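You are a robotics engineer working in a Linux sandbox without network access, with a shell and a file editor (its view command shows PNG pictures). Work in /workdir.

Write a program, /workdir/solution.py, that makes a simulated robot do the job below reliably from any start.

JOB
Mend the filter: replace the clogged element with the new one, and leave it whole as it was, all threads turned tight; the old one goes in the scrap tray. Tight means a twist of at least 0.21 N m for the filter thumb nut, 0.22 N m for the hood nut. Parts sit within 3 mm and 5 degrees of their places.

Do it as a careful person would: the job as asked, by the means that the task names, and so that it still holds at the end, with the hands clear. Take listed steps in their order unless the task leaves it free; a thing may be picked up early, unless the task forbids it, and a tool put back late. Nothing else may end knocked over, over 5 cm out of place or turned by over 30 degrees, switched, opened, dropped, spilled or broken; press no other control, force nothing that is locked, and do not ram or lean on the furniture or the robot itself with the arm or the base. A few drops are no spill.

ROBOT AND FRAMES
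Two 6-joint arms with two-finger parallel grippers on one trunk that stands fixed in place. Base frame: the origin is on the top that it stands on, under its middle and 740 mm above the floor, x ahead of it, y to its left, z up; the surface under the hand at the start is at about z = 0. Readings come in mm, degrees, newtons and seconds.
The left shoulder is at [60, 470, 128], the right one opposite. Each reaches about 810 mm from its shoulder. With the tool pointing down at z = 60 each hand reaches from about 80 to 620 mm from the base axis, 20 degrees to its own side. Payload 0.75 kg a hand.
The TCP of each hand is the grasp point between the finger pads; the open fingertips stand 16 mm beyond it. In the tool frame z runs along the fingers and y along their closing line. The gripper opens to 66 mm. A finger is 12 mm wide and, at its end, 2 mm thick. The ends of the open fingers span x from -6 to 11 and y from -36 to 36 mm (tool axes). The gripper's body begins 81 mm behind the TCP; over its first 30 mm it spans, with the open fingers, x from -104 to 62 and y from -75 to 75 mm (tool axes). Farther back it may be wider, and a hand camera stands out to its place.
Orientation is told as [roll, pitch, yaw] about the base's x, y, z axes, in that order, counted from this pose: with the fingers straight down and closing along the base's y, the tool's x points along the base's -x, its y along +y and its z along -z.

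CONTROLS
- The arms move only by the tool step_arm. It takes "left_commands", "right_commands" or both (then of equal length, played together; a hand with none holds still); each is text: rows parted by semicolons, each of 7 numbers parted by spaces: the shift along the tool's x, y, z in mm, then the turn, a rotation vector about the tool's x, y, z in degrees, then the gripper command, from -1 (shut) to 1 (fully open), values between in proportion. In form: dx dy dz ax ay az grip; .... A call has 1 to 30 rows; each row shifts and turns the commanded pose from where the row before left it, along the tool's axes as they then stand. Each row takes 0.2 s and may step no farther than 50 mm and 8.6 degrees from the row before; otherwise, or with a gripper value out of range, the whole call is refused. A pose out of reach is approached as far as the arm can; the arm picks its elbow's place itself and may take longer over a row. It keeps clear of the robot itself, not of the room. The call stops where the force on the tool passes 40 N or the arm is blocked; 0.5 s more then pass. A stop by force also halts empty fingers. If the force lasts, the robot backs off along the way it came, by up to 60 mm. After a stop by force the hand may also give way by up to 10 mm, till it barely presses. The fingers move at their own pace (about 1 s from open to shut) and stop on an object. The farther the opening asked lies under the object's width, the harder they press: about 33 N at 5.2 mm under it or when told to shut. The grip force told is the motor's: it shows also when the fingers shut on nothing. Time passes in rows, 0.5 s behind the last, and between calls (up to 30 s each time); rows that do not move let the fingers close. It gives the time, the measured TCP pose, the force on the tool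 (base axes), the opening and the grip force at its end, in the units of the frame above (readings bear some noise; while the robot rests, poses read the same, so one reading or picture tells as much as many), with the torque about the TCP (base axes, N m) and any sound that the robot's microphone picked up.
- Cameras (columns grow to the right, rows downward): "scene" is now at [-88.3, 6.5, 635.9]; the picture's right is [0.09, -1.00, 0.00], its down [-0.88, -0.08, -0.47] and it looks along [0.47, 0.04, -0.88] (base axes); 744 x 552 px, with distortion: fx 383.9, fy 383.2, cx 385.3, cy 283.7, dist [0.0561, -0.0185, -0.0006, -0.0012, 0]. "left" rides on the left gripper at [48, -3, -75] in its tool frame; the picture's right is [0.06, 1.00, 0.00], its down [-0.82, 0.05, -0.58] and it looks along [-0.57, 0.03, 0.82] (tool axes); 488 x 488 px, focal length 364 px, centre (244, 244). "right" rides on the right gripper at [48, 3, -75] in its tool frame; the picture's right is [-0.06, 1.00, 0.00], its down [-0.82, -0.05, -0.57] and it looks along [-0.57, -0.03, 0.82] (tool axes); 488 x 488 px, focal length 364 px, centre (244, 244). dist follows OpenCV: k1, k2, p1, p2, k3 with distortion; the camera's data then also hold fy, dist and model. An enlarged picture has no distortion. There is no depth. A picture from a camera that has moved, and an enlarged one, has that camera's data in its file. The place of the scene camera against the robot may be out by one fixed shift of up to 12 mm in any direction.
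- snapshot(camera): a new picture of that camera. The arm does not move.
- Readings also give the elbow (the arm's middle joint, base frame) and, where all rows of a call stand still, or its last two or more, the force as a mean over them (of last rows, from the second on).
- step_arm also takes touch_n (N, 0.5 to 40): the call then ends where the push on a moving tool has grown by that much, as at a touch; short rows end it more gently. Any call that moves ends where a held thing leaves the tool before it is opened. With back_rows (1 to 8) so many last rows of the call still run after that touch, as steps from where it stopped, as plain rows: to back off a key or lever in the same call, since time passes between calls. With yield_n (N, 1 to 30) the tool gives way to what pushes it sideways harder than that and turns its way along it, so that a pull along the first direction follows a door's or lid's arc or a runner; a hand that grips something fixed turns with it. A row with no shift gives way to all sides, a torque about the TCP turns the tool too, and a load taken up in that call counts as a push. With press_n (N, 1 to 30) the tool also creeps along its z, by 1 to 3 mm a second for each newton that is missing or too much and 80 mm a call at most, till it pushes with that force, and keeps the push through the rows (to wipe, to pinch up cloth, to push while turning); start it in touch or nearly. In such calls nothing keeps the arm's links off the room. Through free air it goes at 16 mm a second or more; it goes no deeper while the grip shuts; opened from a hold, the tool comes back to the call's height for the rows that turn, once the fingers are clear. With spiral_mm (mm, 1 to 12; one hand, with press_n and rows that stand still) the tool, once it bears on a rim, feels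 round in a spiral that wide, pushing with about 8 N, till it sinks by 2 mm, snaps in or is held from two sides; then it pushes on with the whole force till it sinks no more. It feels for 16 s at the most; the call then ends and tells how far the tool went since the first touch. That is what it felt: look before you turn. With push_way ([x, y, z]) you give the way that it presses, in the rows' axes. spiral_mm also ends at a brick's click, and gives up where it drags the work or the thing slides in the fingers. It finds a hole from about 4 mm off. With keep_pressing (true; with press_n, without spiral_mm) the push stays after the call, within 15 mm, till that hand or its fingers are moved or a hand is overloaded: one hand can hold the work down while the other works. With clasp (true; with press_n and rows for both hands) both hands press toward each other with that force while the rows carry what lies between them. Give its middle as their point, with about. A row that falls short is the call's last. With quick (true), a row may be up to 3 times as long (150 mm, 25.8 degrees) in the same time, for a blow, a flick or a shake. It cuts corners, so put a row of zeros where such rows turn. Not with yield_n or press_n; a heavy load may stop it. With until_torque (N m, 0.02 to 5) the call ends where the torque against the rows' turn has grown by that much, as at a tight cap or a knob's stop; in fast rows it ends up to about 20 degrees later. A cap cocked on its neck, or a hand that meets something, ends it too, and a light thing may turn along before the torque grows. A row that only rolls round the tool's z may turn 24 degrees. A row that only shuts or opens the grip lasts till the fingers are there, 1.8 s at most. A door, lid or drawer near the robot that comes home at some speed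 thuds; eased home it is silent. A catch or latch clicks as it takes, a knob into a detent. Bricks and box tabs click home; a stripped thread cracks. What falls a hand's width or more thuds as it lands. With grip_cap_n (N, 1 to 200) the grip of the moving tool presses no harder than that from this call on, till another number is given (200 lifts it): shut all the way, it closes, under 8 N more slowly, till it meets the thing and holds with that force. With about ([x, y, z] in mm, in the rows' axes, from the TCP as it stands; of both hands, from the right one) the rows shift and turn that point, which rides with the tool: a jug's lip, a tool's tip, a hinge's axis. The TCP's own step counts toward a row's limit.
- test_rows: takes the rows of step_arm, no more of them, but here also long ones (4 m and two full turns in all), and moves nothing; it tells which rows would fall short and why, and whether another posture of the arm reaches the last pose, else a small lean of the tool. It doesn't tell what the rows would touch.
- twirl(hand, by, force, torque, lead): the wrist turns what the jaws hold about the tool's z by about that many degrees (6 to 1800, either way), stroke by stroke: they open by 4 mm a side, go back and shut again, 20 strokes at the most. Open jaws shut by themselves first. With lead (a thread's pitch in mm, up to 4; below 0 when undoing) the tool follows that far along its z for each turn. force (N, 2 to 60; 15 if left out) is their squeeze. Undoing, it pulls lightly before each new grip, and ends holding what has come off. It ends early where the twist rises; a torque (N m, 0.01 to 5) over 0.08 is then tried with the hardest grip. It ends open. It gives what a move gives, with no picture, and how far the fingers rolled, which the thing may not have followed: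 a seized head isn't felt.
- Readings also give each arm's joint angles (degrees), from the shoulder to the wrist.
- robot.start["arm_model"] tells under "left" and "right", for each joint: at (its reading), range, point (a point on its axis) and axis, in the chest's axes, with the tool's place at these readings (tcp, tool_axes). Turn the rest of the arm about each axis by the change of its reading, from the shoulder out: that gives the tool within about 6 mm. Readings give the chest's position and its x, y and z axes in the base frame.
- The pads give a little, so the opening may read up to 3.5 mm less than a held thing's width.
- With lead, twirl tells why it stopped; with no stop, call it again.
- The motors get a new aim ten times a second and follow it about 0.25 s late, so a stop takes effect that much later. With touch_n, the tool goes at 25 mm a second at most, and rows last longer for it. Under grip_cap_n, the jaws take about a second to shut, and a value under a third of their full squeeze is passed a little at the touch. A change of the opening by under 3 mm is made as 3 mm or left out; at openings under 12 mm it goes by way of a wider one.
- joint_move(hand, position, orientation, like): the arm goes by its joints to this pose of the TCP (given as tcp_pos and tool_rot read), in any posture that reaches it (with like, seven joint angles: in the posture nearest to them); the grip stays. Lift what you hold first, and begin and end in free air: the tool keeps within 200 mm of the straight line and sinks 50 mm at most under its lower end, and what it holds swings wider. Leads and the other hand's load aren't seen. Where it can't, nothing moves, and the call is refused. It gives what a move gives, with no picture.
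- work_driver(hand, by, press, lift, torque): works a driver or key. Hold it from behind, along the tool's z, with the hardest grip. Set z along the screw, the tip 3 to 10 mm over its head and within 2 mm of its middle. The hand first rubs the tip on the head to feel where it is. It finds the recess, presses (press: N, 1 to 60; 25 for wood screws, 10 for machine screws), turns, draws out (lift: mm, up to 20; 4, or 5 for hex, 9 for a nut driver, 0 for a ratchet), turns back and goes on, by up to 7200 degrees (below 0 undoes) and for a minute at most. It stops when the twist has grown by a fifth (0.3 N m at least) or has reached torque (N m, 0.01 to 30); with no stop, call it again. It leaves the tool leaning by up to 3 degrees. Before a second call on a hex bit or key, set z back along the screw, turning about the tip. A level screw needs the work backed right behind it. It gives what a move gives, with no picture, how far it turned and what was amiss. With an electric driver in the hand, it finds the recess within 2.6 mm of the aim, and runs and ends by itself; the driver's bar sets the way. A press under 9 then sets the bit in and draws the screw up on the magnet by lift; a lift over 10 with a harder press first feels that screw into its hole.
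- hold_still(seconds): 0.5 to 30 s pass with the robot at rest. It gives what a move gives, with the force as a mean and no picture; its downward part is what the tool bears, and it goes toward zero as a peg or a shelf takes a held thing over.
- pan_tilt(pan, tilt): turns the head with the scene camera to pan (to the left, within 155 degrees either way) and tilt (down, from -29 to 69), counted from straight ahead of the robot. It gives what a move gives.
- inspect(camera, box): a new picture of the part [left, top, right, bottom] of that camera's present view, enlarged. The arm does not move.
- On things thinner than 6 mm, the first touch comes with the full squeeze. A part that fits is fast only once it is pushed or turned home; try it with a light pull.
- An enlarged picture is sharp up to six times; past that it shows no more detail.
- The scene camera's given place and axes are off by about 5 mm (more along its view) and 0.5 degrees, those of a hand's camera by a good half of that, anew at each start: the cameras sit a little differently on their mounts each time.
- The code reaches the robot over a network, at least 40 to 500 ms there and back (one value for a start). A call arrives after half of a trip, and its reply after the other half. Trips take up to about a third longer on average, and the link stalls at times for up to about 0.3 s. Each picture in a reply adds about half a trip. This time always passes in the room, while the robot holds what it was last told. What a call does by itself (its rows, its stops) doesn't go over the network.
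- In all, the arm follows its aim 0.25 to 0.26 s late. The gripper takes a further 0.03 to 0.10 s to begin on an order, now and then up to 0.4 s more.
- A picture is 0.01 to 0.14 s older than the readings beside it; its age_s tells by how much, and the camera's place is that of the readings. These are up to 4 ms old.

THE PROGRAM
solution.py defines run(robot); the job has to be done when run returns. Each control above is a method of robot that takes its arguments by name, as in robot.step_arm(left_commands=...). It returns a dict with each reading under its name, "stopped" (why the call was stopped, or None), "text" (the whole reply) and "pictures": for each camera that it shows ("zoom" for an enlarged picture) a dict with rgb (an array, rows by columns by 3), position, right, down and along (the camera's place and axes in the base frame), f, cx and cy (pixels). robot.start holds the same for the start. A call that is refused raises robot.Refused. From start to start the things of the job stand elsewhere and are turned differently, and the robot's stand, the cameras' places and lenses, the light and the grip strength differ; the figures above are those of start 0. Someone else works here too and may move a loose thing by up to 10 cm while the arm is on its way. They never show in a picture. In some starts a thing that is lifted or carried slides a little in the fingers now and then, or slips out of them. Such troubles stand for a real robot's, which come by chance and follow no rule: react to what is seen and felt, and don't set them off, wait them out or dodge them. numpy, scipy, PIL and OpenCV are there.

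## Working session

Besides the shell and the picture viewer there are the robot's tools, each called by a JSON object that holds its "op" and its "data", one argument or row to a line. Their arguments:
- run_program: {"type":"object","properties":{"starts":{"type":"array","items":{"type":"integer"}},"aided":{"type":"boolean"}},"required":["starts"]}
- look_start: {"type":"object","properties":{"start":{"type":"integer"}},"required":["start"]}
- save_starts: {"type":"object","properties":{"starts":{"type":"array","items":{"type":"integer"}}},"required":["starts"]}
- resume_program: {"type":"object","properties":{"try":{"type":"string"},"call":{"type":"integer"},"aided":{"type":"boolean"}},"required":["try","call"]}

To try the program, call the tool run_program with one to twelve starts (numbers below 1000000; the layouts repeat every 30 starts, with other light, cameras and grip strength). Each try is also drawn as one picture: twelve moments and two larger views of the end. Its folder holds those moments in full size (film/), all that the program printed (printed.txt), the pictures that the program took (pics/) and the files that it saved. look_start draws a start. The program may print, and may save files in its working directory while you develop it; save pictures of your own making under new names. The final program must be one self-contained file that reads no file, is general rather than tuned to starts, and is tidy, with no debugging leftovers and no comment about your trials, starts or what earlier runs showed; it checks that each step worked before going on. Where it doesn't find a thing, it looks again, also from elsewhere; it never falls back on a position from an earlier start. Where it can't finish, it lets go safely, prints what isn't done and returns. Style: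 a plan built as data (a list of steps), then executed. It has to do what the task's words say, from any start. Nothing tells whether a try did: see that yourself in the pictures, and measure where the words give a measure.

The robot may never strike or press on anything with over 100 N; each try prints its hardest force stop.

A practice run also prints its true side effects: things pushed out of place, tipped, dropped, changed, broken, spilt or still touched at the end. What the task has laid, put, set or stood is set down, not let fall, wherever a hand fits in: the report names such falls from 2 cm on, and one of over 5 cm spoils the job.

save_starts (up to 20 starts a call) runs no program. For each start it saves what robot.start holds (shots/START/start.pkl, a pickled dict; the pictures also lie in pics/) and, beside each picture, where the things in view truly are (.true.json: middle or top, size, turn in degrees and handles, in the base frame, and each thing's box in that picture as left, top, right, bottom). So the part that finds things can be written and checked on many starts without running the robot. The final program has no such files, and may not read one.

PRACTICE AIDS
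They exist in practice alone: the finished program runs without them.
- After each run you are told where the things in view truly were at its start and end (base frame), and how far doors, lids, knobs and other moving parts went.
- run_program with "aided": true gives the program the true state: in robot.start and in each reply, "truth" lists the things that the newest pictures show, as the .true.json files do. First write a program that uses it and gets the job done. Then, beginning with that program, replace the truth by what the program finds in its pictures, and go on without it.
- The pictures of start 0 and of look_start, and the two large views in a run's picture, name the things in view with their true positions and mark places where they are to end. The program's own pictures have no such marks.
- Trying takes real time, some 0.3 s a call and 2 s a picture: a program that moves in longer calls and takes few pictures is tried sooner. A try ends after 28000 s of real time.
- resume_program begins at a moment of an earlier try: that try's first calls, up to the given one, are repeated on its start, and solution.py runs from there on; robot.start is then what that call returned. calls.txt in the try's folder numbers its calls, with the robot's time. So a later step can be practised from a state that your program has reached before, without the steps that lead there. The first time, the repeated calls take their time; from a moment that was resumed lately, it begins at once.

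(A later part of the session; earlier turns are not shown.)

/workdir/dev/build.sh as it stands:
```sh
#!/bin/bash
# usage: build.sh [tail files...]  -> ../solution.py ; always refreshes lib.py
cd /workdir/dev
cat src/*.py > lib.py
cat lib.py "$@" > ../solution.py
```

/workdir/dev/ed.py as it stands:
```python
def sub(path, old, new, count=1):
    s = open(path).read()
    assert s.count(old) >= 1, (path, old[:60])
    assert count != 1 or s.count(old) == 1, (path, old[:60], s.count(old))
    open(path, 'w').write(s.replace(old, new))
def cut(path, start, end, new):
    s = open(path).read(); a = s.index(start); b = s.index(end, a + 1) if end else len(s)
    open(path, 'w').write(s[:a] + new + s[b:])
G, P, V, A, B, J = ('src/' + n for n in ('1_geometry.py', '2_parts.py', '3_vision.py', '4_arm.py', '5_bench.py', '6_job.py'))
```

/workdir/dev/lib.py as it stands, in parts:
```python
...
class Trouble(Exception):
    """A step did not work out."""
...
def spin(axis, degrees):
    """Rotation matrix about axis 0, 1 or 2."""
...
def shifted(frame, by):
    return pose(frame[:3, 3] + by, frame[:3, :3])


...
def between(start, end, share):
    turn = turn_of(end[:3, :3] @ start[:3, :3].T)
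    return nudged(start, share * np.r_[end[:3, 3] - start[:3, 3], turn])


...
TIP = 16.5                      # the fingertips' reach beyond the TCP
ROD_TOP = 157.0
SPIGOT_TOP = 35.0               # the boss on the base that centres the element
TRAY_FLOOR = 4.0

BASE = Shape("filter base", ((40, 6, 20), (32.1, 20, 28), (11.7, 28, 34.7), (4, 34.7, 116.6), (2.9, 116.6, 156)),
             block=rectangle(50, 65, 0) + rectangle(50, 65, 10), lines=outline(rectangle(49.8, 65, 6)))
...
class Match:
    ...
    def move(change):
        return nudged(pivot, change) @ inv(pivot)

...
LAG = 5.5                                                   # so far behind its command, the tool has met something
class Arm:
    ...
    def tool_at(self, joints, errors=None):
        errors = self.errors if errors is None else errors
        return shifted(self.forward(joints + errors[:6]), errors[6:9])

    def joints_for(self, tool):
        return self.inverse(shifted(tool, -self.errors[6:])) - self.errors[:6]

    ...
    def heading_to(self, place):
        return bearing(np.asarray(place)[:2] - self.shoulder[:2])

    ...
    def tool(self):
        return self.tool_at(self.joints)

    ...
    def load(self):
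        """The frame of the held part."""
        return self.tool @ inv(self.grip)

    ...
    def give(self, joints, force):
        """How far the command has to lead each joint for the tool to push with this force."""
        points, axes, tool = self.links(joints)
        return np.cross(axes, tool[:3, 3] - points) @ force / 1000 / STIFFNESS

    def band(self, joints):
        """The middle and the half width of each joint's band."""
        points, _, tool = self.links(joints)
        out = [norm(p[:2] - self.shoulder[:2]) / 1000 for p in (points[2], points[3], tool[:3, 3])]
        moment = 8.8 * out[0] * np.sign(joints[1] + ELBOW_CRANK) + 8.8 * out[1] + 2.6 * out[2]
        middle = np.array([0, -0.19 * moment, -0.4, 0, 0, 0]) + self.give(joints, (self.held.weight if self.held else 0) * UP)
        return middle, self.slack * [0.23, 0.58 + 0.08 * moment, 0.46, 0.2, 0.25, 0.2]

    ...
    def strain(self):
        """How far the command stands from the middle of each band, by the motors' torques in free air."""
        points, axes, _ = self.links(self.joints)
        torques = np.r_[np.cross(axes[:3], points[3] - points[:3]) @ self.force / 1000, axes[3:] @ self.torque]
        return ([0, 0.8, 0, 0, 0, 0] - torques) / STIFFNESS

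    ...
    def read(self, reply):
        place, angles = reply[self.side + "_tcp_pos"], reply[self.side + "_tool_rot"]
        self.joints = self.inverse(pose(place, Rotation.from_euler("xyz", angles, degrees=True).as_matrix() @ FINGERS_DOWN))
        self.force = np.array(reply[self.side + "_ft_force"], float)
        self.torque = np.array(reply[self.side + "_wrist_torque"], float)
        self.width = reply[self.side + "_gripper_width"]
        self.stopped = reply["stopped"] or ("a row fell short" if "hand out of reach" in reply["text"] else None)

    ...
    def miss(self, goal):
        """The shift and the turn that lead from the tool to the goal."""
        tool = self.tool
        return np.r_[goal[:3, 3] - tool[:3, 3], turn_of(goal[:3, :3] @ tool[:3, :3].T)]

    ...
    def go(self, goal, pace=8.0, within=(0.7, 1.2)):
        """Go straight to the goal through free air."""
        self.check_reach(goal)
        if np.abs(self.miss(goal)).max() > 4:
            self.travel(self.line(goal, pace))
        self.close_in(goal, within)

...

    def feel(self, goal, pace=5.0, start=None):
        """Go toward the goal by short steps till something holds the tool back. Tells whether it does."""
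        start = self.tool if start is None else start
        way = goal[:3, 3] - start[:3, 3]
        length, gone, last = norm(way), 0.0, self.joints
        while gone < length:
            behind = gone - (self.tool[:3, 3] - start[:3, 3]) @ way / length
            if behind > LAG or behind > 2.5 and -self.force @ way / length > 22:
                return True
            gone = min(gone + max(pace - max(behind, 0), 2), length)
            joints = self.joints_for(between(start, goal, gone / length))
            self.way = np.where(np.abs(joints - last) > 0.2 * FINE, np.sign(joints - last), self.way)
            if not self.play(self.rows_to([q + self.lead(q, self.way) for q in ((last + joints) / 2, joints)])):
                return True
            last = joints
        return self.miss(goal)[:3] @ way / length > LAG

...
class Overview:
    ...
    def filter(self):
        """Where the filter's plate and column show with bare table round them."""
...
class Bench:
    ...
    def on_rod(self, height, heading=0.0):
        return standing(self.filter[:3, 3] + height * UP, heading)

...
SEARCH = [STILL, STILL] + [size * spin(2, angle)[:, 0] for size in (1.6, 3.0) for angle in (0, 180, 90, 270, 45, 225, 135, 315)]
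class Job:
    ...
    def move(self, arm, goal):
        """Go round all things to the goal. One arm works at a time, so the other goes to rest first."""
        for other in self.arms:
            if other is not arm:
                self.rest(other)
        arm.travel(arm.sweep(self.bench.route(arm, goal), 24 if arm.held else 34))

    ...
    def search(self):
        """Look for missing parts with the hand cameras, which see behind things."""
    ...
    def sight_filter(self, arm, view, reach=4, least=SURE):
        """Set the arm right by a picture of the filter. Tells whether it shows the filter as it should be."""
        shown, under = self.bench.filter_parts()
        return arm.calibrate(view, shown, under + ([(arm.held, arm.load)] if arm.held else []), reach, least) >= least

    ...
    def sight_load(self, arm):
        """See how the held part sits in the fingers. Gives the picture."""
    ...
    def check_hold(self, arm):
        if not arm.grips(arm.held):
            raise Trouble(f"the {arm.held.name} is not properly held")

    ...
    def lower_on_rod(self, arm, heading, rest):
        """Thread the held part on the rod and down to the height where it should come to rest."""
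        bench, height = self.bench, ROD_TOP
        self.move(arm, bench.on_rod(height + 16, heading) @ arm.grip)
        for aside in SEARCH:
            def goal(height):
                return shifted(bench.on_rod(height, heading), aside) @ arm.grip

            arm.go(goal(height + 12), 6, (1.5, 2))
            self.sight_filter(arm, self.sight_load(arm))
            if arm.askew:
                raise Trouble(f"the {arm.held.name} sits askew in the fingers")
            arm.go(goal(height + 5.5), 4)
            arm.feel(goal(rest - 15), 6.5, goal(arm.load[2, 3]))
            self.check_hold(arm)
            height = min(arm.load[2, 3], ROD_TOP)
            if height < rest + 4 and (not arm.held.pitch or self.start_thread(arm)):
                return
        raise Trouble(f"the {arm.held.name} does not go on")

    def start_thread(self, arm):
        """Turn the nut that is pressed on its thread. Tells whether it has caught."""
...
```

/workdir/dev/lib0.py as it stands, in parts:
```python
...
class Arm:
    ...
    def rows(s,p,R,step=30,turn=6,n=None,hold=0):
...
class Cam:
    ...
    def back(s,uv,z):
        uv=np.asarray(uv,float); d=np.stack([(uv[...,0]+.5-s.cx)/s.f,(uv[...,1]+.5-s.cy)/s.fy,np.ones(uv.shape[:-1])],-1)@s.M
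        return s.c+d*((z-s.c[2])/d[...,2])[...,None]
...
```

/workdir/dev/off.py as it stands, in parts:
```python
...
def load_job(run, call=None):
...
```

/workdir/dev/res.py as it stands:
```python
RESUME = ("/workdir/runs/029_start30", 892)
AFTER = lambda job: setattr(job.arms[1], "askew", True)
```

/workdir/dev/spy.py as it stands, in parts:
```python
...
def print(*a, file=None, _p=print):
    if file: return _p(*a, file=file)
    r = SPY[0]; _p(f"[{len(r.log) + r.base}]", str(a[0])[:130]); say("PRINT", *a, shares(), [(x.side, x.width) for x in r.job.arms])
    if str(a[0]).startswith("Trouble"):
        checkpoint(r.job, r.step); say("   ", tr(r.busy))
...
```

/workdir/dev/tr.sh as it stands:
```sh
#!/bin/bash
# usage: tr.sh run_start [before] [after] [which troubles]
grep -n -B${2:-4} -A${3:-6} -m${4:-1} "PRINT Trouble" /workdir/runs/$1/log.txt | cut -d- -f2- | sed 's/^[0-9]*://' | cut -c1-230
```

```bash
cd /workdir/dev && awk -F'[][]' '$2>=436 && $2<=1000' ../runs/034_start63/log.txt | grep -v "on table\|tray 1\|survey" | cut -c1-175 | head -120
```

```text
[439]   part [0.94] [366.6 313.1   0.8] true [380.0, 305.0] z0.0 tilt 0 yaw -45.0
[443]   grasp left w 51.1 miss [-0.5 -0.7 -0. ]
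[446]   load [0.94] slid [ 0.8 -0.  -0. ] [ 0.  -0.2  0. ] w 51.1 at [369.8 313.2  22.6] true [383.0, 305.0] z22.0 tilt 0 yaw -45.0
[449]     stopped: stopped in row 13 (left hand): the held thing left the tool; the commanded pose is now the measured one
[449] PRINT Trouble: the left arm was stopped (stopped in row 13 (left hand): the held thing left the tool; the commanded pose is now the measured one). [] [('right', 66.1), (
[449]     true [383.0, 305.0] z22.0 tilt 0 yaw -45.0
[469]   on rod? baffle disc [0.94] 74.0698623369427 true [220.0, 1.0] z73.0 tilt 0 yaw -74.0
[474]   cal left 0.79 [ 0.5 -0.3  0.5] [ -0.1  -0.3   0.3  -1.   -0.1   0.9 -14.6   4.7   0.4]
[474]   top baffle disc [0.85] z 74.1 true [220.0, 1.0] z73.0 tilt 0 yaw -74.0
[478]   grasp left w 52.8 miss [0.5 0.2 0.4]
[482]   load [0.93] slid [ 2.4 -0.  -0. ] [-0.2 -0.1 -0. ] w 52.8 at [208.7   5.7 172.5] true [219.0, 0.0] z172.0 tilt 0 yaw -74.0
[487]   load [0.94] slid [ 2.4 -0.  -0. ] [-0.3 -0.1 -0. ] w 52.8 at [209.8   4.4 168.7] true [220.0, -1.0] z168.0 tilt 1 yaw -74.0
[487]   cal left 0.85 [0.  0.2 0. ] [ -0.1  -0.3   0.2  -1.1  -0.1   0.9 -14.5   4.9   0.3]
[505]   feel True F [ 3.1 -4.3 18.3] tw -0.01 load [208.9   7.1  73.4]
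[509]   cal left 0.76 [ 0.  -0.4 -0.3] [ -0.1  -0.3   0.2  -1.   -0.    0.9 -14.5   4.4   0.2]
[509]   top baffle disc [0.88] z 73.0 true [220.0, -1.0] z73.0 tilt 0 yaw -74.0
[510] == put_on charcoal cartridge t 923.9
[514]   part [0.88] [261.3 312.2  -0. ] true [274.0, 307.0] z0.0 tilt 0 yaw -81.0
[518]   part [0.91] [261.6 312.1   0.3] true [274.0, 307.0] z0.0 tilt 0 yaw -81.0
[521]   grasp left w 43.8 miss [ 0.2 -1.3 -0.6]
[524]   load [0.92] slid [ 0.5 -0.   0.4] [-0.1 -0.3 -0. ] w 43.8 at [264.3 311.7  22.1] true [277.0, 306.0] z22.0 tilt 1 yaw -81.0
[533]   load [0.92] slid [ 0.4 -0.   0.5] [-0.1 -0.3 -0. ] w 43.8 at [211.4   4.7 170.7] true [222.0, -1.0] z171.0 tilt 0 yaw -89.0
[533]   cal left 0.87 [0.5 0.4 0.2] [ -0.1  -0.3   0.2  -1.   -0.    0.8 -14.2   4.7   0.2]
[549]   feel True F [ 4.1 -8.1 19.1] tw -0.04 load [209.8   7.   82.3]
[553]   cal left 0.77 [-0.8  1.  -0.5] [ -0.1  -0.3   0.2  -1.   -0.2   0.8 -14.8   6.3  -0.7]
[553]   top charcoal cartridge [0.9] z 82.0 true [220.0, -1.0] z82.0 tilt 0 yaw -89.0
[554] == put_on clamp disc t 990.0
[558]   part [0.81] [412.4 223.9  -1.9] true [424.0, 215.0] z0.0 tilt 0 yaw -53.0
[562]   part [0.74] [412.8 223.9  -1.3] true [424.0, 215.0] z0.0 tilt 0 yaw -53.0
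[568]   grasp left w 37.8 miss [-0.6  0.6 -0.9]
[573]   load [0.71] slid [ 1.6 -0.2  0.7] [-0.  -1.3 -0. ] w 37.8 at [413.5 223.7  19.9] true [424.0, 215.0] z21.0 tilt 0 yaw -53.0
[580]   load [0.81] slid [ 3.  -0.1 -1.1] [ 0.1 -0.1  0. ] w 37.8 at [210.2   5.5 171. ] true [221.0, -1.0] z170.0 tilt 1 yaw -89.0
[580]   cal left 0.88 [0.3 0.5 0.2] [ -0.1  -0.4   0.2  -1.   -0.2   0.8 -14.6   6.8  -1.2]
[592]   feel True F [  5.5 -14.1   4.7] tw 0.02 load [208.7   7.1 140.6]
[595]   load [0.89] slid [ 3.  -0.1 -1.1] [ 0.1  0.  -0. ] w 37.8 at [209.7   5.4 152.6] true [220.0, -2.0] z152.0 tilt 1 yaw -89.0
[595]   cal left 0.86 [-0.   0.2  0.1] [ -0.1  -0.4   0.1  -0.9  -0.2   0.8 -14.7   7.2  -1.6]
[605]   feel True F [ 3.  -6.4 13. ] tw -0.03 load [209.5   7.3 146.4]
[610]   load [0.89] slid [ 3.1 -0.1 -1. ] [ 0.   0.6 -0. ] w 37.8 at [212.1   2.5 156.4] true [222.0, -5.0] z156.0 tilt 1 yaw -89.0
[610]   cal left 0.83 [-0.1  0.2  0.1] [ -0.1  -0.4   0.1  -0.9  -0.2   0.8 -14.8   7.6  -1.9]
[620]   feel True F [  8.2 -20.9   5. ] tw 0.00 load [211.7   6.9 154.9]
[624]   load [0.95] slid [ 3.7 -0.  -1.5] [-0.4  8.6  0. ] w 37.8 at [208.7   4.5 168.9] true [219.0, -4.0] z165.0 tilt 8 yaw -88.0
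[624]   cal left 0.85 [-0.1  0.   0.1] [ -0.1  -0.4   0.1  -0.9  -0.3   0.8 -14.9   7.7  -2.1]
[624] PRINT Trouble: the clamp disc sits askew in the fingers. [] [('right', 66.1), ('left', 37.8)]
[624]     true [219.0, -4.0] z165.0 tilt 8 yaw -88.0
[645]   load [0.92] slid [ 3.8 -0.  -1.8] [-0.5  8.9  0. ] w 37.8 at [243.5 296.2  53.5] true [256.0, 290.0] z53.0 tilt 2 yaw -134.0
[649]   feel True F [-0.4  2.1 25.6] tw -0.01 load [244.3 300.3  -0.1]
[653]   part [0.78] [245.  296.8  -1. ] true [257.0, 292.0] z0.0 tilt 0 yaw -133.0
[657]   part [0.8] [245.2 297.   -2. ] true [257.0, 292.0] z0.0 tilt 0 yaw -133.0
[661]   part [0.81] [245.6 297.8  -1.1] true [257.0, 292.0] z0.0 tilt 0 yaw -133.0
[666]   grasp left w 38.1 miss [-0.5 -0.4  0.1]
[669]   load [0.67] slid [ 0.9 -0.1  1.3] [ 0.  -1.3  0. ] w 38.1 at [248.7 296.9  17.8] true [261.0, 292.0] z20.0 tilt 0 yaw -134.0
[677]   load [0.87] slid [ 1.5 -0.   2.9] [ 0.1 -1.6  0. ] w 37.8 at [211.    5.2 166.2] true [221.0, -3.0] z166.0 tilt 0 yaw -117.0
[677]   cal left 0.91 [-0.  0. -0.] [ -0.1  -0.5   0.1  -0.9  -0.3   0.8 -14.9   7.8  -2.3]
[691]   feel True F [ 4.9 -9.3  3.7] tw -0.00 load [208.5   7.1 147.2]
[694]   load [0.78] slid [ 1.6 -0.1  2.2] [ 0.1  1.  -0. ] w 37.8 at [209.7   5.3 159.1] true [220.0, -3.0] z158.0 tilt 1 yaw -117.0
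[694]   cal left 0.90 [ 0.  -0.  -0.1] [ -0.1  -0.5   0.   -0.9  -0.3   0.8 -14.9   7.9  -2.5]
[703]   feel True F [  3.5 -13.1   1.3] tw 0.07 load [209.4   5.8 153.1]
[710]   load [0.86] slid [ 3.  -0.1  3.1] [ 0.2  4.5 -0. ] w 37.4 at [211.3   6.1 165.5] true [222.0, -2.0] z163.0 tilt 4 yaw -117.0
[710]   cal left 0.88 [0.2 0.1 0.1] [ -0.1  -0.5   0.   -0.9  -0.3   0.8 -14.8   8.   -2.5]
[716]   feel True F [  5.  -14.   19.2] tw 0.02 load [212.    4.  152.8]
[722]   load [0.36, 0.89] slid [ 1.9 -0.   1.3] [ 0.   3.3 -0. ] w 37.4 at [208.5   6.5 168.5] true [219.0, -3.0] z158.0 tilt 20 yaw -119.0
[722]   cal left 0.83 [-0.3  0.1 -0.3] [ -0.1  -0.5   0.1  -0.9  -0.3   0.8 -15.    8.1  -2.9]
[722] PRINT Trouble: the clamp disc sits askew in the fingers. [] [('right', 66.1), ('left', 37.4)]
[722]     true [219.0, -3.0] z158.0 tilt 20 yaw -119.0
[741]   load [0.86] slid [ 1.6 -0.   2.2] [-0.  -0.6 -0. ] w 37.4 at [244.7 297.1  52.4] true [257.0, 291.0] z51.0 tilt 3 yaw -163.0
[747]   feel True F [-0.6  4.2 23.9] tw -0.02 load [246.8 298.6  -0.6]
[751]   part [0.73] [247.4 295.   -0.5] true [259.0, 290.0] z0.0 tilt 0 yaw -163.0
[755]   part [0.81] [247.  295.6  -2.3] true [259.0, 290.0] z0.0 tilt 0 yaw -163.0
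[759]   part [0.81] [247.5 295.7  -1.5] true [259.0, 290.0] z0.0 tilt 0 yaw -163.0
[762]   grasp left w 38.1 miss [0.7 0.3 0.8]
[765]   load [0.68] slid [ 1.7 -0.   0.4] [ 0.1 -1.3  0. ] w 38.1 at [249.3 293.5  18.1] true [261.0, 288.0] z21.0 tilt 0 yaw -164.0
[772]   load [0.84] slid [ 2.9  0.  -0.7] [ 0.2 -1.5  0. ] w 37.8 at [209.8   5.8 171.5] true [221.0, -2.0] z172.0 tilt 0 yaw -145.0
[772]   cal left 0.90 [ 0.1 -0.   0.2] [ -0.1  -0.5   0.   -0.9  -0.3   0.8 -15.    8.1  -2.9]
[780]   feel True F [  5.3 -14.4   6. ] tw 0.00 load [208.8   7.6 145.9]
[783]   load [0.76] slid [ 3.2 -0.1 -0.4] [ 0.2  0.2 -0. ] w 37.4 at [211.7   5.4 159. ] true [222.0, -3.0] z158.0 tilt 1 yaw -147.0
[783]   cal left 0.89 [-0.1 -0.2  0.2] [ -0.1  -0.5   0.   -0.9  -0.3   0.8 -15.    8.   -2.9]
[793]   feel True F [  7.2 -18.4   5.3] tw -0.04 load [208.8   7.  150.3]
[797]   load [0.53, 0.92] slid [ 2.2 -0.  -1.8] [ 0.1 -3.4  0. ] w 37.4 at [212.1   4.6 163.9] true [223.0, -5.0] z156.0 tilt 17 yaw -148.0
[797]   cal left 0.85 [ 0.  -0.1 -0.1] [ -0.1  -0.5   0.   -0.9  -0.3   0.8 -15.    8.   -2.9]
[797] PRINT Trouble: the clamp disc sits askew in the fingers. [] [('right', 66.1), ('left', 37.4)]
[797]     true [223.0, -5.0] z156.0 tilt 17 yaw -148.0
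[817]   load [0.86] slid [ 2.1 -0.  -1.7] [ 0.2 -3.5  0. ] w 37.4 at [409.4 239.1  53.4] true [420.0, 229.0] z52.0 tilt 2 yaw -108.0
[822]   feel True F [-3.2  2.1 14.9] tw -0.09 load [411.1 240.4   1.1]
[826]   part [0.66] [412.9 238.8  -0.6] true [422.0, 230.0] z0.0 tilt 0 yaw -109.0
[830]   part [0.82] [412.1 238.7  -1.7] true [422.0, 230.0] z0.0 tilt 0 yaw -109.0
[834]   part [0.74] [412.4 238.7  -1. ] true [422.0, 230.0] z0.0 tilt 0 yaw -109.0
[838]   grasp left w 37.4 miss [-1.2  1.1 -0.1]
[841]   load [0.66] slid [ 2.7 -0.1 -0.2] [-0.1 -0.8 -0. ] w 37.4 at [414.2 237.4  20.3] true [424.0, 228.0] z21.0 tilt 1 yaw -109.0
[847]   load [0.88] slid [ 3.7 -0.  -1.3] [-0.1 -0.6 -0. ] w 37.4 at [209.7   6.2 167.3] true [220.0, -1.0] z167.0 tilt 1 yaw -148.0
[847]   cal left 0.89 [0.1 0.3 0.1] [ -0.1  -0.5   0.   -0.9  -0.3   0.8 -15.    8.2  -2.9]
[855]   feel True F [  3.5 -10.6   2.2] tw 0.04 load [209.4   7.5 148. ]
[858]   load [0.89] slid [ 3.8 -0.1 -1.5] [ 0.  -0.3  0. ] w 37.4 at [210.8   5.7 158.2] true [221.0, -2.0] z158.0 tilt 1 yaw -147.0
[858]   cal left 0.87 [-0. -0. -0.] [ -0.1  -0.5   0.   -0.9  -0.3   0.8 -15.    8.2  -3. ]
[869]   feel True F [  6.5 -14.8   6.1] tw -0.02 load [209.3   7.5 151.9]
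[876]   load [0.93] slid [ 4.  -0.  -1.4] [ 0.   2.3 -0. ] w 37.4 at [212.7   4.7 163.6] true [223.0, -3.0] z162.0 tilt 3 yaw -147.0
[876]   cal left 0.86 [ 0.1  0.  -0.1] [ -0.1  -0.5   0.   -0.9  -0.3   0.8 -14.9   8.3  -3.1]
[881]   feel True F [  6.8 -19.8   9.5] tw 0.00 load [211.2   6.7 156.5]
[884]   load [0.92] slid [ 4.1 -0.1 -1.5] [ 0.1  2.6 -0. ] w 37.4 at [210.    5.8 168.1] true [221.0, -2.0] z168.0 tilt 1 yaw -147.0
[884]   cal left 0.85 [ 0.2  0.  -0. ] [ -0.1  -0.5   0.   -0.9  -0.3   0.8 -14.7   8.3  -3.1]
[894]   feel True F [  5.8 -16.9   8.9] tw -0.03 load [209.7   7.6 154.6]
[897]   load [0.97] slid [ 4.1 -0.  -1.5] [ 0.   2.6 -0. ] w 37.4 at [211.9   6.3 166.6] true [222.0, -2.0] z166.0 tilt 1 yaw -147.0
[897]   cal left 0.86 [ 0.  -0.1 -0. ] [ -0.1  -0.5   0.   -0.9  -0.3   0.8 -14.7   8.2  -3. ]
[911]   feel True F [ 1.6 -8.  15.5] tw 0.02 load [209.7   8.4 102.2]
[915]   cal left 0.71 [-0.3 -0.4 -0.2] [ -0.1  -0.5   0.   -0.9  -0.3   0.8 -14.9   7.8  -3.2]
[915]   top clamp disc [0.87] z 102.0 true [221.0, 0.0] z102.0 tilt 0 yaw -147.0
[916] == put_on filter thumb nut t 1465.9
[920]   part [0.94] [336.6 196.3  -0.8] true [347.0, 188.0] z0.0 tilt 0 yaw 56.0
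[924]   part [0.87] [336.7 196.5  -0.5] true [347.0, 188.0] z0.0 tilt 0 yaw 56.0
[929]   grasp left w 26.2 miss [ 0.1 -0.   0.5]
[932]   load [0.94] slid [ 0.2 -0.  -0.6] [-0.1  0.1  0. ] w 26.2 at [338.2 195.7  19.8] true [348.0, 187.0] z20.0 tilt 0 yaw 57.0
[938]   load [0.98] slid [ 0.2 -0.  -0.8] [-0.2  0.   0. ] w 26.2 at [207.    5.  169.7] true [221.0, -5.0] z169.0 tilt 1 yaw 156.0
[938]   cal left 0.70 [ 2.5 -1.4  0.2] [ -0.2  -0.5   0.1  -1.   -0.5   0.8 -13.4   6.7  -2.5]
[943]   feel True F [  6.8 -17.1   9.3] tw -0.03 load [209.4   6.8 155.7]
[946]   load [0.91] slid [-0.  -0.  -0.4] [-0.3 -0.2 -0. ] w 26.2 at [208.8   6.7 167.2] true [220.0, -2.0] z167.0 tilt 1 yaw 156.0
[946]   cal left 0.74 [ 0.9 -0.6  0.4] [ -0.2  -0.5   0.1  -1.   -0.6   0.8 -12.8   6.2  -2.3]
[950]   feel True F [  6.3 -13.8   7.8] tw -0.04 load [209.7   7.4 155.5]
[953]   load [0.91] slid [-0.1 -0.1 -0.4] [-0.3 -0.3 -0. ] w 26.2 at [210.8   6.9 166.9] true [221.0, -2.0] z167.0 tilt 1 yaw 156.0
[953]   cal left 0.73 [ 0.1 -0.1  0. ] [ -0.2  -0.5   0.1  -1.1  -0.6   0.8 -12.8   6.1  -2.3]
[965]   feel True F [  5.2 -13.3   6.2] tw 0.01 load [211.2   7.2 142.6]
[976]   load [0.96] slid [-0.  -0.1 -0.4] [-0.4 -0.4 -0. ] w 26.2 at [210.9   6.8 155.1] true [222.0, -1.0] z154.0 tilt 2 yaw 157.0
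```

```bash
cd /workdir/dev && ./tr.sh 034_start60 6 10 1 | cut -c1-190;  ./tr.sh 034_start66 4 8 1 | cut -c1-190
```

```text
[527]   load [0.85] slid [-1.3 -0.1 -0.6] [-0.1  1.2  0. ] w 44.4 at [276.9  -6.3 168.3] true [270.0, 4.0] z167.0 tilt 2 yaw -89.0
[527]   cal left 0.78 [-0.  -0.1  0. ] [ -0.   -0.    0.2   1.1   2.5   0.3  16.1 -10.2   2.4]
[543]   feel True F [  8.2 -20.2   5.3] tw -0.02 load [275.5 -10.8 131.2]
[554]   load [0.9] slid [-3.6  0.  -0.5] [ 0.1  1.  -0. ] w 43.7 at [275.5  -8.9 140.2] true [269.0, 2.0] z139.0 tilt 2 yaw -83.0
[554]   cal left 0.78 [ 0.4 -0.   0.3] [ -0.   -0.    0.2   1.1   2.5   0.3  16.5 -10.2   2.6]
[556]     stopped: stopped in row 1 (left hand): the force on the tool passed its limit at 40 N (the readings are from after the stop); the commanded pose is now the measured one
[556] PRINT Trouble: the left arm was stopped (stopped in row 1 (left hand): the force on the tool passed its limit at 40 N (the readings are from after the stop); the commanded pose is now 
[556]     true [269.0, 2.0] z139.0 tilt 2 yaw -83.0
[562]   feel False F [-6.9 16.9 -7.6] tw 0.03 load [276.1 -10.5 146.7]
[569]   tray 1.00 [171.4 175.7] old true [168.0, 187.0] z0.0 tilt 0 yaw -63.0
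[578]   on table scene [0.96, 0.86, 0.79, 0.78, 0.72, 0.45, 0.42, 0.41, 0.39] {'filter thumb nut': [378.0, 197.0, 0.0], 'hood nut': [318.0, 148.0, 0.0], 'clogged element': [170.0, 172.0, 4.0
[578]   survey {'hood nut': ([318.0, 148.0, 0.0], 0), 'filter hood': ([482.0, -589.0, 0.0], 0), 'filter thumb nut': ([378.0, 197.0, 0.0], 0), 'clamp disc': ([290.0, 222.0, 0.0], 0), 'clogged
[584]   load [0.89] slid [-3.7  0.  -0.6] [ 0.1  1.7 -0. ] w 43.7 at [277.4  -7.5 169.8] true [271.0, 3.0] z169.0 tilt 1 yaw -83.0
[584]   cal left 0.78 [-0.1 -0.   0. ] [ -0.1  -0.    0.2   1.1   2.5   0.3  16.3 -10.4   2.8]
[616]   feel True F [ 4.4 -9.8 12.1] tw -0.01 load [276.  -11.7  83.5]
[621]   cal left 0.76 [ 0.   0.  -0.4] [ -0.   -0.    0.2   1.1   2.5   0.3  16.6 -10.3   2.5]
[621]   top charcoal cartridge [0.82] z 82.0 true [270.0, 0.0] z82.0 tilt 0 yaw -83.0
[135]   cal right 0.78 [-0.8  0.6  0.7] [ 1.2 -0.2 -0.  -1.3 -2.1 -1.  -3.6 -8.9 -1.6]
[135]   top filter hood [0.84] z 20.0 true [220.0, 0.0] z20.0 tilt 0 yaw -90.0
[138]   grasp right w 26.7 miss [ 0.1  0.2 -0.7]
[139]     stopped: stopped in row 11 (right hand): the held thing left the tool; the commanded pose is now the measured one
[139] PRINT Trouble: the right arm was stopped (stopped in row 11 (right hand): the held thing left the tool; the commanded pose is now the measured one). [] [('right', 0.0), ('left', 58.6)]
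[139]     true [220.0, 0.0] z20.0 tilt 0 yaw -90.0
[147]   tray 1.00 [288.1 151.7] old true [291.0, 161.0] z0.0 tilt 0 yaw -80.0
[157]   on table scene [0.84, 0.72, 0.26, 0.25, 0.24, 0.24, 0.23, 0.18, 0.14] {'hood nut': [159.0, 147.0, 0.0], 'new element': [130.0, -131.0, 0.0]}
[158]   on rod? filter hood [0.75] 20.0 true [220.0, 0.0] z20.0 tilt 0 yaw -92.0
[158]   survey {'new element': ([130.0, -131.0, 0.0], 0), 'hood nut': ([159.0, 147.0, 0.0], 0)} tray [288.1 151.7] leaflet [474.2  56.2]
[163]   cal right 0.78 [-0.2  0.  -0.3] [ 1.2 -0.2 -0.  -1.3 -2.  -1.  -3.4 -8.9 -1.6]
[163]   top filter hood [0.83] z 20.0 true [220.0, 0.0] z20.0 tilt 0 yaw -92.0
[166]   grasp right w 26.7 miss [ 0.2 -0.4 -0.7]
```

```bash
cd /workdir/dev && cat > steps.py <<'EOF'
from off import *
R, side, a, b = sys.argv[1], sys.argv[2], int(sys.argv[3]), int(sys.argv[4])
L = pickle.load(open(f'../runs/{R}/log.pkl', 'rb')); J = load_job(R, a); A = {x.side: x for x in J.arms}[side]
np.set_printoptions(precision=2, suppress=True, linewidth=220, floatmode='fixed', sign=' ')
last = None
for i in range(a, b + 1):
    n, k, r = L[i - 1]
    if side + '_tcp_pos' not in r or n == 'snapshot': continue
    A.read(r); rows = np.array([x.split() for x in k.get(side + '_commands', '0 0 0 0 0 0 0').split(';')], float)
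    h = spin(2, A.heading_to(A.tool[:3, 3]))
    d = A.tool[:3, :3] @ rows[:, :3].sum(0)
    print(i, len(rows), 'cmd', (d @ h).round(1), 'at', ((A.tool[:3, 3] - J.bench.filter[:3, 3]) @ h).round(1), 'F', (A.force @ h).round(0), 'q', A.joints[:5], 'strain', A.strain()[:5])
print('half', A.band(A.joints)[1], 'slack', A.slack)
EOF
python3 steps.py 034_start63 left 577 596; python3 steps.py 034_start63 left 676 692
```

```text
577 1 cmd [ 1.20  2.50 -2.00] at [  3.50  -2.00 190.30] F [ 24.00   0.00   6.00] q [ 71.08  31.94  50.81   0.96  98.68] strain [-0.15 -1.11  0.25  0.01 -0.25]
578 1 cmd [ 0.40  1.50 -1.30] at [  3.80  -0.50 190.40] F [21.00 -1.00  5.00] q [ 70.91  31.86  50.93   0.96  98.45] strain [-0.38 -0.89  0.23 -0.02 -0.24]
579 1 cmd [ 0.60 -2.30 -6.80] at [  3.80  -0.40 188.80] F [ 17.00   0.00   5.00] q [ 70.86  31.81  51.32   1.06  98.11] strain [-0.13 -0.42  0.30  0.22 -0.08]
581 5 cmd [-0.30 -1.50 -1.90] at [  4.50  -1.10 179.80] F [ 24.00   2.00   6.00] q [ 70.98  31.32  53.87   0.97  95.65] strain [ 0.40 -0.95  0.37  0.03 -0.24]
582 1 cmd [ 3.10  2.80  4.80] at [  6.20  -1.00 182.70] F [17.00 -1.00  2.00] q [ 70.88  30.91  54.01   1.21  94.93] strain [-0.40 -1.00  0.08  0.23 -0.24]
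583 1 cmd [-3.10  1.20 -5.70] at [  4.10  -0.10 180.30] F [23.00 -1.00  4.00] q [ 70.85  30.78  54.68   0.99  94.88] strain [-0.40 -1.21  0.22 -0.24 -0.16]
584 1 cmd [ 1.00 -3.60 -0.10] at [  4.10  -0.90 179.90] F [ 16.00   0.00   2.00] q [ 70.95  30.75  54.81   0.99  94.78] strain [ 0.03 -0.95  0.09 -0.26 -0.21]
585 1 cmd [ 1.80  2.20  2.10] at [  4.80  -0.10 180.20] F [ 5.00  0.00 -3.00] q [ 70.97  30.75  54.75   0.70  94.63] strain [ 0.02 -0.87 -0.33 -0.26 -0.25]
586 2 cmd [ -0.90  -0.60 -28.30] at [  4.20  -1.00 172.90] F [ 3.00  0.00  5.00] q [ 70.96  30.83  56.01   0.98  93.69] strain [ 0.10  1.17  0.48  0.31 -0.25]
587 2 cmd [-2.10 -0.30 14.20] at [  4.20  -1.00 166.70] F [ 22.00   1.00   3.00] q [ 70.80  30.77  57.29   1.38  92.50] strain [ 0.29 -1.15  0.24  0.09 -0.27]
588 2 cmd [ 0.00  0.10 -6.50] at [  4.10  -1.00 164.30] F [20.00 -1.00  7.00] q [ 70.83  30.19  58.72   1.30  91.04] strain [-0.51 -0.14  0.63 -0.00 -0.28]
589 2 cmd [ 0.00  0.00 -2.80] at [  3.80  -1.00 163.10] F [ 16.00   1.00   5.00] q [ 70.83  30.02  59.24   1.31  90.59] strain [ 0.07 -0.27  0.41 -0.05 -0.22]
590 2 cmd [ 0.00  0.00 -2.00] at [  3.80  -0.90 159.90] F [ 17.00   0.00   5.00] q [ 70.82  29.93  59.99   1.31  89.82] strain [-0.05 -0.28  0.47 -0.12 -0.29]
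591 2 cmd [ 0.00  0.00 -2.40] at [  4.00  -1.00 158.60] F [ 13.00   2.00   3.00] q [ 70.82  29.98  60.16   1.31  89.61] strain [ 0.55 -0.25  0.30 -0.02 -0.26]
592 2 cmd [ 0.00  0.00 -2.00] at [  3.90  -1.00 158.40] F [ 15.00   1.00   5.00] q [ 70.83  29.95  60.25   1.31  89.55] strain [ 0.22 -0.13  0.45 -0.12 -0.34]
593 7 cmd [ 2.20 -1.40  2.30] at [  4.20  -1.30 169.90] F [-22.00  -0.00  -8.00] q [ 71.04  30.97  56.35   0.87  93.41] strain [ 0.13  1.02 -0.61  0.03  0.23]
594 1 cmd [-2.30  0.20  7.20] at [  4.10  -1.20 170.40] F [ 8.00  1.00  4.00] q [ 70.99  30.97  56.27   0.97  93.50] strain [ 0.39  0.39  0.35  0.16 -0.22]
596 5 cmd [-0.20  2.20  2.00] at [  4.10  -1.00 165.40] F [18.00 -0.00  6.00] q [ 70.92  30.91  57.32   1.07  92.51] strain [-0.30 -0.22  0.50 -0.07 -0.33]
half [ 0.15  1.19  0.46  0.17  0.21  0.10] slack [ 0.65  1.00  1.01  0.84  0.83  0.50]
676 1 cmd [-1.90 -2.70  7.60] at [   3.20    0.50  188.20] F [-1.00  1.00 -2.00] q [ 70.84  32.44  50.44   0.94  98.95] strain [ 0.38 -0.01 -0.18 -0.05  0.21]
678 1 cmd [ 0.00 -1.30 -0.00] at [  2.90  -1.10 188.30] F [ 4.00  0.00  0.00] q [ 70.99  32.25  50.76   1.04  98.74] strain [-0.03 -0.09 -0.04 -0.04  0.13]
679 1 cmd [ 2.30  2.50 -9.80] at [  3.30  -0.10 187.00] F [-18.00  -0.00  -7.00] q [ 70.95  32.53  50.53   0.83  98.87] strain [ 0.14  0.82 -0.46 -0.21  0.21]
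680 1 cmd [-0.80 -0.70 -6.70] at [  3.70  -0.30 183.10] F [ 3.00  0.00  5.00] q [ 70.98  32.70  51.00   0.82  98.44] strain [ 0.15  1.06  0.41  0.23 -0.24]
681 1 cmd [ 1.00  0.20  4.50] at [  4.10  -1.00 184.50] F [-22.00  -1.00  -7.00] q [ 70.98  32.87  50.43   1.02  98.84] strain [-0.15  1.23 -0.40  0.19  0.25]
682 1 cmd [-0.10  2.00  0.00] at [  4.50  -0.90 185.00] F [-12.00  -1.00  -2.00] q [ 70.97  32.89  50.30   1.03  98.85] strain [-0.40  1.17 -0.09  0.34  0.04]
683 1 cmd [-1.30  0.70 -2.20] at [   4.00    0.60  182.50] F [ 6.00  0.00  6.00] q [ 70.88  32.98  50.64   0.81  98.72] strain [ 0.01  1.11  0.53 -0.29 -0.23]
684 1 cmd [ 1.50 -1.00  4.30] at [  4.80  -0.20 183.80] F [-18.00  -2.00  -8.00] q [ 70.86  33.05  50.26   1.12  98.84] strain [-0.48  0.52 -0.57  0.31  0.22]
685 1 cmd [-0.60 -2.20  0.40] at [  4.80  -0.40 184.00] F [-11.00   0.00  -4.00] q [ 70.87  32.97  50.36   1.13  98.72] strain [ 0.21  0.64 -0.26 -0.27  0.17]
686 2 cmd [-3.20 -0.10  5.60] at [  4.30  -1.20 178.40] F [ 21.00   0.00   6.00] q [ 71.05  33.01  51.37   0.91  98.06] strain [ 0.01 -0.62  0.33 -0.12 -0.22]
687 2 cmd [ 0.00  0.10 -5.60] at [  3.50  -0.80 177.10] F [ 19.00   2.00  10.00] q [ 71.03  32.35  52.73   0.83  96.95] strain [ 0.48  0.41  0.74 -0.12 -0.31]
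688 2 cmd [ 0.00  0.00 -2.00] at [  2.60  -0.70 174.60] F [15.00 -0.00  6.00] q [ 71.06  32.04  53.75   0.73  96.24] strain [-0.16 -0.01  0.41  0.04 -0.26]
689 2 cmd [ 0.00  0.00 -2.00] at [  2.50  -0.60 172.30] F [ 6.00 -0.00  0.00] q [ 71.05  32.06  54.15   0.72  95.92] strain [-0.08 -0.20 -0.01  0.09 -0.12]
690 2 cmd [ 0.00  0.00 -2.10] at [  2.40  -0.60 169.90] F [ 17.00   1.00   5.00] q [ 71.05  32.00  54.72   0.72  95.41] strain [ 0.21 -0.23  0.40  0.05 -0.23]
691 2 cmd [ 0.00  0.00 -2.40] at [  2.60  -0.80 169.10] F [ 10.00   2.00   4.00] q [ 71.08  32.02  54.83   0.72  95.28] strain [ 0.63  0.09  0.29 -0.08 -0.26]
692 7 cmd [ 2.80  1.30  3.10] at [  3.90  -0.60 180.60] F [-22.00  -0.00  -8.00] q [ 70.97  32.96  51.04   0.92  98.44] strain [ 0.14  1.01 -0.50  0.25  0.23]
half [ 0.17  1.15  0.60  0.22  0.23  0.11] slack [ 0.72  0.96  1.30  1.10  0.94  0.55]
```

```bash
cd /workdir/dev && cat > bias.py <<'EOF'
import re,sys,glob,numpy as np,collections
np.set_printoptions(precision=2,suppress=True,linewidth=200,sign=' ')
S=collections.defaultdict(list)
for f in sorted(sum([glob.glob(f'../runs/{r}*/log.txt') for r in sys.argv[1:]],[])):
    step=''
    for l in open(f):
        if '== ' in l: step=l.split('== ')[1].split(' t ')[0]; n=0; k=0
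        m=re.search(r'load \[(.*?)\] slid \[(.*?)\] \[(.*?)\] w ([\d.]+) at \[(.*?)\] true .*? z([-\d.]+)',l)
        if m:
            n+=1
            if n<3: S[f'load{n} '+step].append(np.r_[np.array((m[2]+' '+m[3]).split(),float)[[0,2,4]], float(m[4]), float(m[5].split()[2])-float(m[6])])
        m=re.search(r'part \[(.*?)\] \[(.*?)\]',l)
        if m:
            k+=1
            if k<3 and step.startswith('put_on'): S[f'part{k} '+step].append([float(m[1].split(',')[-1]),float(m[2].split()[2])])
for k in sorted(S):
    a=np.array(S[k])
    if len(a)>5 and ('put_on' in k or 'load1' in k): print(f'{k:38}',len(a),np.median(a,0),'sd',a.std(0))
EOF
python3 bias.py 029 033 034
```

```text
load1 put_on baffle disc               36 [-0.1  -0.1  -0.45 52.45  0.15] sd [ 0.76  0.65  0.34  0.68  0.99]
load1 put_on charcoal cartridge        36 [ 0.05 -0.3  -0.2  44.4   0.1 ] sd [ 0.87  0.57  0.84  0.55  0.86]
load1 put_on clamp disc                36 [ 0.15 -0.2  -0.6  38.4   0.1 ] sd [ 0.98  0.99  0.89  0.44  0.86]
load1 put_on filter hood               35 [-1.3 -0.3  0.5 27.  -0.3] sd [ 0.76  0.4   0.48  0.29  1.64]
load1 put_on filter thumb nut          36 [-0.2  -0.65  0.3  26.5  -0.3 ] sd [ 0.92  0.52  0.33  0.24  1.  ]
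load1 put_on hood nut                  35 [ 0.  -0.4  0.2 34.5  1.3] sd [ 0.83  0.49  0.33  0.31  1.01]
load1 put_on new element               36 [ 0.2  -0.55 -0.2  48.05  1.1 ] sd [ 0.94  0.69  0.58  0.55  0.81]
load1 scrap clogged element            36 [ 0.2  -0.8  -0.3  48.35  0.95] sd [ 1.19  1.52  0.57  0.49  0.48]
load1 set_aside baffle disc            36 [ 0.25 -0.9  -0.3  52.55  1.  ] sd [ 1.3   0.92  0.33  0.69  0.5 ]
load1 set_aside charcoal cartridge     36 [ 0.2  -0.7  -0.3  44.55  0.95] sd [ 1.2   0.82  0.82  0.57  0.56]
load1 set_aside clamp disc             36 [-0.2  -0.85 -0.35 38.55  0.7 ] sd [ 1.09  0.79  0.28  0.47  0.54]
load1 set_aside filter hood            36 [-0.85 -0.2   0.65 27.    0.7 ] sd [ 1.    0.51  0.32  0.3   0.42]
load1 set_aside filter thumb nut       36 [-2.3   0.15  0.45 26.5  -0.15] sd [ 1.26  0.7   0.35  0.25  0.41]
load1 set_aside hood nut               36 [-1.1  -0.8   0.25 34.55  1.  ] sd [ 1.1   0.9   0.43  0.28  0.46]
load2 put_on baffle disc               36 [ 0.   -0.1  -0.4  52.45  0.8 ] sd [ 0.83  0.91  0.47  0.69  0.64]
load2 put_on charcoal cartridge        36 [ 0.05 -0.2  -0.3  44.35  1.  ] sd [ 0.86  0.73  0.83  0.55  0.66]
load2 put_on clamp disc                36 [ 0.3  -0.65 -0.25 38.4   1.  ] sd [ 1.04  1.05  0.43  0.45  0.72]
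load2 put_on filter hood               35 [-1.5  0.   0.6 26.9  0.8] sd [ 0.78  0.98  0.51  0.3   0.54]
load2 put_on filter thumb nut          35 [-0.1 -0.6  0.3 26.5  0.3] sd [ 0.84  0.58  0.33  0.24  0.63]
load2 put_on hood nut                  35 [ 0.2 -0.4  0.2 34.5  1.6] sd [ 0.84  1.12  0.83  0.39  0.48]
load2 put_on new element               36 [ 0.1  -0.6  -0.2  48.05  1.3 ] sd [ 0.97  0.78  0.65  0.55  0.53]
part1 put_on baffle disc               36 [ 0.95 -0.75] sd [ 0.02  0.96]
part1 put_on charcoal cartridge        36 [ 0.93 -0.35] sd [ 0.03  0.87]
part1 put_on clamp disc                36 [ 0.78 -0.95] sd [ 0.05  0.97]
part1 put_on filter hood               35 [ 0.83 -0.8 ] sd [ 0.04  1.74]
part1 put_on filter thumb nut          36 [ 0.92 -1.05] sd [ 0.03  0.81]
part1 put_on hood nut                  35 [ 0.83  0.7 ] sd [ 0.05  0.9 ]
part1 put_on new element               36 [ 0.86  0.4 ] sd [ 0.05  0.79]
part2 put_on baffle disc               36 [ 0.93 -0.2 ] sd [ 0.04  0.94]
part2 put_on charcoal cartridge        36 [ 0.94  0.05] sd [ 0.03  0.89]
part2 put_on clamp disc                36 [ 0.71 -0.3 ] sd [ 0.05  0.94]
part2 put_on filter hood               35 [ 0.83 -0.6 ] sd [ 0.05  1.72]
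part2 put_on filter thumb nut          36 [ 0.9 -0.7] sd [ 0.04  0.97]
part2 put_on hood nut                  35 [ 0.84  0.9 ] sd [ 0.04  0.88]
part2 put_on new element               36 [ 0.78  0.55] sd [ 0.04  0.79]
```

```bash
cd /workdir/dev && python3 - <<'EOF'
from ed import *
cut(A, '''    def feel(''', '''            joints = self.joints_for(between(start, goal, gone / length))''', '''    def feel(self, goal, pace=5.0, start=None, push=0.0):
        """Go toward the goal by short steps till something holds the tool back. Tells whether it does.

        A stretched arm lags at the lightest touch; with a push it goes on till it presses that much harder.
        """
        start = self.tool if start is None else start
        length, gone, last = norm((goal - start)[:3, 3]), 0.0, self.joints
        way = (goal - start)[:3, 3] / length
        spring = (self.tool_at(last + self.give(last, push * way)) - self.tool)[:3, 3] @ way
        while gone < length:
            behind = gone - (self.tool - start)[:3, 3] @ way
            if behind > LAG + spring or behind > 2.5 and -self.force @ way > 22:
                return True
            gone = min(gone + np.clip(pace + spring - behind, 2, pace), length)
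''')
sub(A, "return self.miss(goal)[:3] @ way / length > LAG", "return self.miss(goal)[:3] @ way > LAG")
cut(J, '''        bench, height = self.bench, ROD_TOP''', '''            if height < rest + 4 and''', '''        bench, height = self.bench, ROD_TOP
        self.move(arm, bench.on_rod(height + 16, heading) @ arm.grip)
        for aside in SEARCH:
            room = 0.5 if ROD_SHOULDER - 4 < height < ROD_TOP - 3 else 1.0

            def goal(height):
                return shifted(bench.on_rod(height, heading), room * aside) @ arm.grip

            arm.go(goal(height + 12), 6, (1.5, 2))
            self.sight_filter(arm, self.sight_load(arm))
            if arm.askew:
                raise Trouble(f"the {arm.held.name} sits askew in the fingers")
            arm.go(goal(height + 5.5), 4)
            arm.feel(goal(rest - 15), 6.5, goal(arm.load[2, 3]))
            if rest + 2.5 < arm.load[2, 3] < ROD_TOP - 3:       # on the rod, so it may only be rubbing
                arm.feel(goal(rest - 15), 6.5, goal(arm.load[2, 3]), push=6)
            self.check_hold(arm)
            height = min(arm.load[2, 3], ROD_TOP)
''')
sub(P, '''ROD_TOP = 157.0
SPIGOT_TOP = 35.0               # the boss on the base that centres the element
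''', '''ROD_TOP = 157.0
ROD_SHOULDER = 116.6            # under it the rod is thicker
''')
sub(P, "(4, 34.7, 116.6), (2.9, 116.6, 156))", "(4, 34.7, ROD_SHOULDER), (2.9, ROD_SHOULDER, 156))")
EOF
grep -n SPIGOT src/*; printf 'RESUME = ("/workdir/runs/034_start63", 554)\n' > res.py; ./build.sh spy.py res.py;  awk -F'[][]' '$2>=965 && $2<=1316' ../runs/034_start63/log.txt | grep  "feel\|==\|PRINT" | cut -c1-175 | head -40
```

```text
[965]   feel True F [  5.2 -13.3   6.2] tw 0.01 load [211.2   7.2 142.6]
[986]   feel True F [ 11.  -19.5   3. ] tw -0.04 load [210.3   8.  143.2]
[990] PRINT Trouble: the filter thumb nut sits askew in the fingers. [] [('right', 66.1), ('left', 26.2)]
[1015]   feel True F [ 4.4 -3.6 21.9] tw -0.15 load [332.7 195.4   1.8]
[1053]   feel True F [ 2.8 -7.2 18.9] tw 0.04 load [212.2   8.4 118.8]
[1056]   feel True F [ -4.8  11.1 -25.8] tw -0.03 load [210.8   7.7 117.2]
[1061] == tighten filter thumb nut t 1670.5
[1137] == put_on filter hood t 1875.8
[1184]   feel True F [ 2.8 -3.3 12.1] tw 0.05 load [211.    1.3  46.8]
[1200]   feel True F [ 2.3  2.1 17.9] tw -0.01 load [209.8   6.7  20.4]
[1205] == put_on hood nut t 1972.9
[1231]   feel True F [  6.7 -18.8   8.9] tw 0.04 load [209.5   6.1 156.5]
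[1235]   feel True F [-4.8 14.5 -7.7] tw 0.01 load [211.8   6.9 156.1]
[1239] == tighten hood nut t 2033.1
[1310] == withdraw None t 2220.1
[1316] PRINT The filter is mended. [] [('right', 66.1), ('left', 58.1)]
```

{"op": "resume_program", "data": {
  "try": "034_start63",
  "call": 554,
  "aided": true
}}

```text
start 63: the program ran to its end; ended at 1967 s after 553 calls; force stops 0; side effects: none; picture: runs/035_start63/film.png
truly, at the start (base frame, mm): new element middle [164.0, -207.0, 23.0], turned 103.0 degrees; baffle disc middle [220.0, 0.0, 78.0], turned -90.0 degrees; charcoal cartridge middle [220.0, 0.0, 92.0], turned -90.0 degrees; filter hood middle [220.0, 0.0, 85.0], turned -90.0 degrees; hood nut middle [220.0, 0.0, 160.0], turned -90.0 degrees; clogged element middle [220.0, 0.0, 51.0], turned -90.0 degrees; scrap tray top [227.0, 161.0, 4.0], turned -92.0 degrees; filter leaflet middle [441.0, -137.0, 133.0], turned -102.0 degrees; scrap tray middle [227.0, 161.0, 15.0], turned -92.0 degrees
truly, at the end (base frame, mm): new element middle [221.0, 0.0, 51.0], turned 30.0 degrees; baffle disc middle [220.0, -1.0, 77.0], turned -74.0 degrees; charcoal cartridge middle [220.0, -1.0, 92.0], turned -89.0 degrees; filter hood middle [219.0, 0.0, 85.0], turned -84.0 degrees; hood nut middle [220.0, 0.0, 160.0], turned -72.0 degrees; clogged element middle [228.0, 156.0, 27.0], turned -55.0 degrees; scrap tray top [229.0, 159.0, 4.0], turned -92.0 degrees
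[785] Trouble: the filter hood sits askew in the fingers.
[878] Trouble: the filter hood sits askew in the fingers.
[1107] The filter is mended.
```

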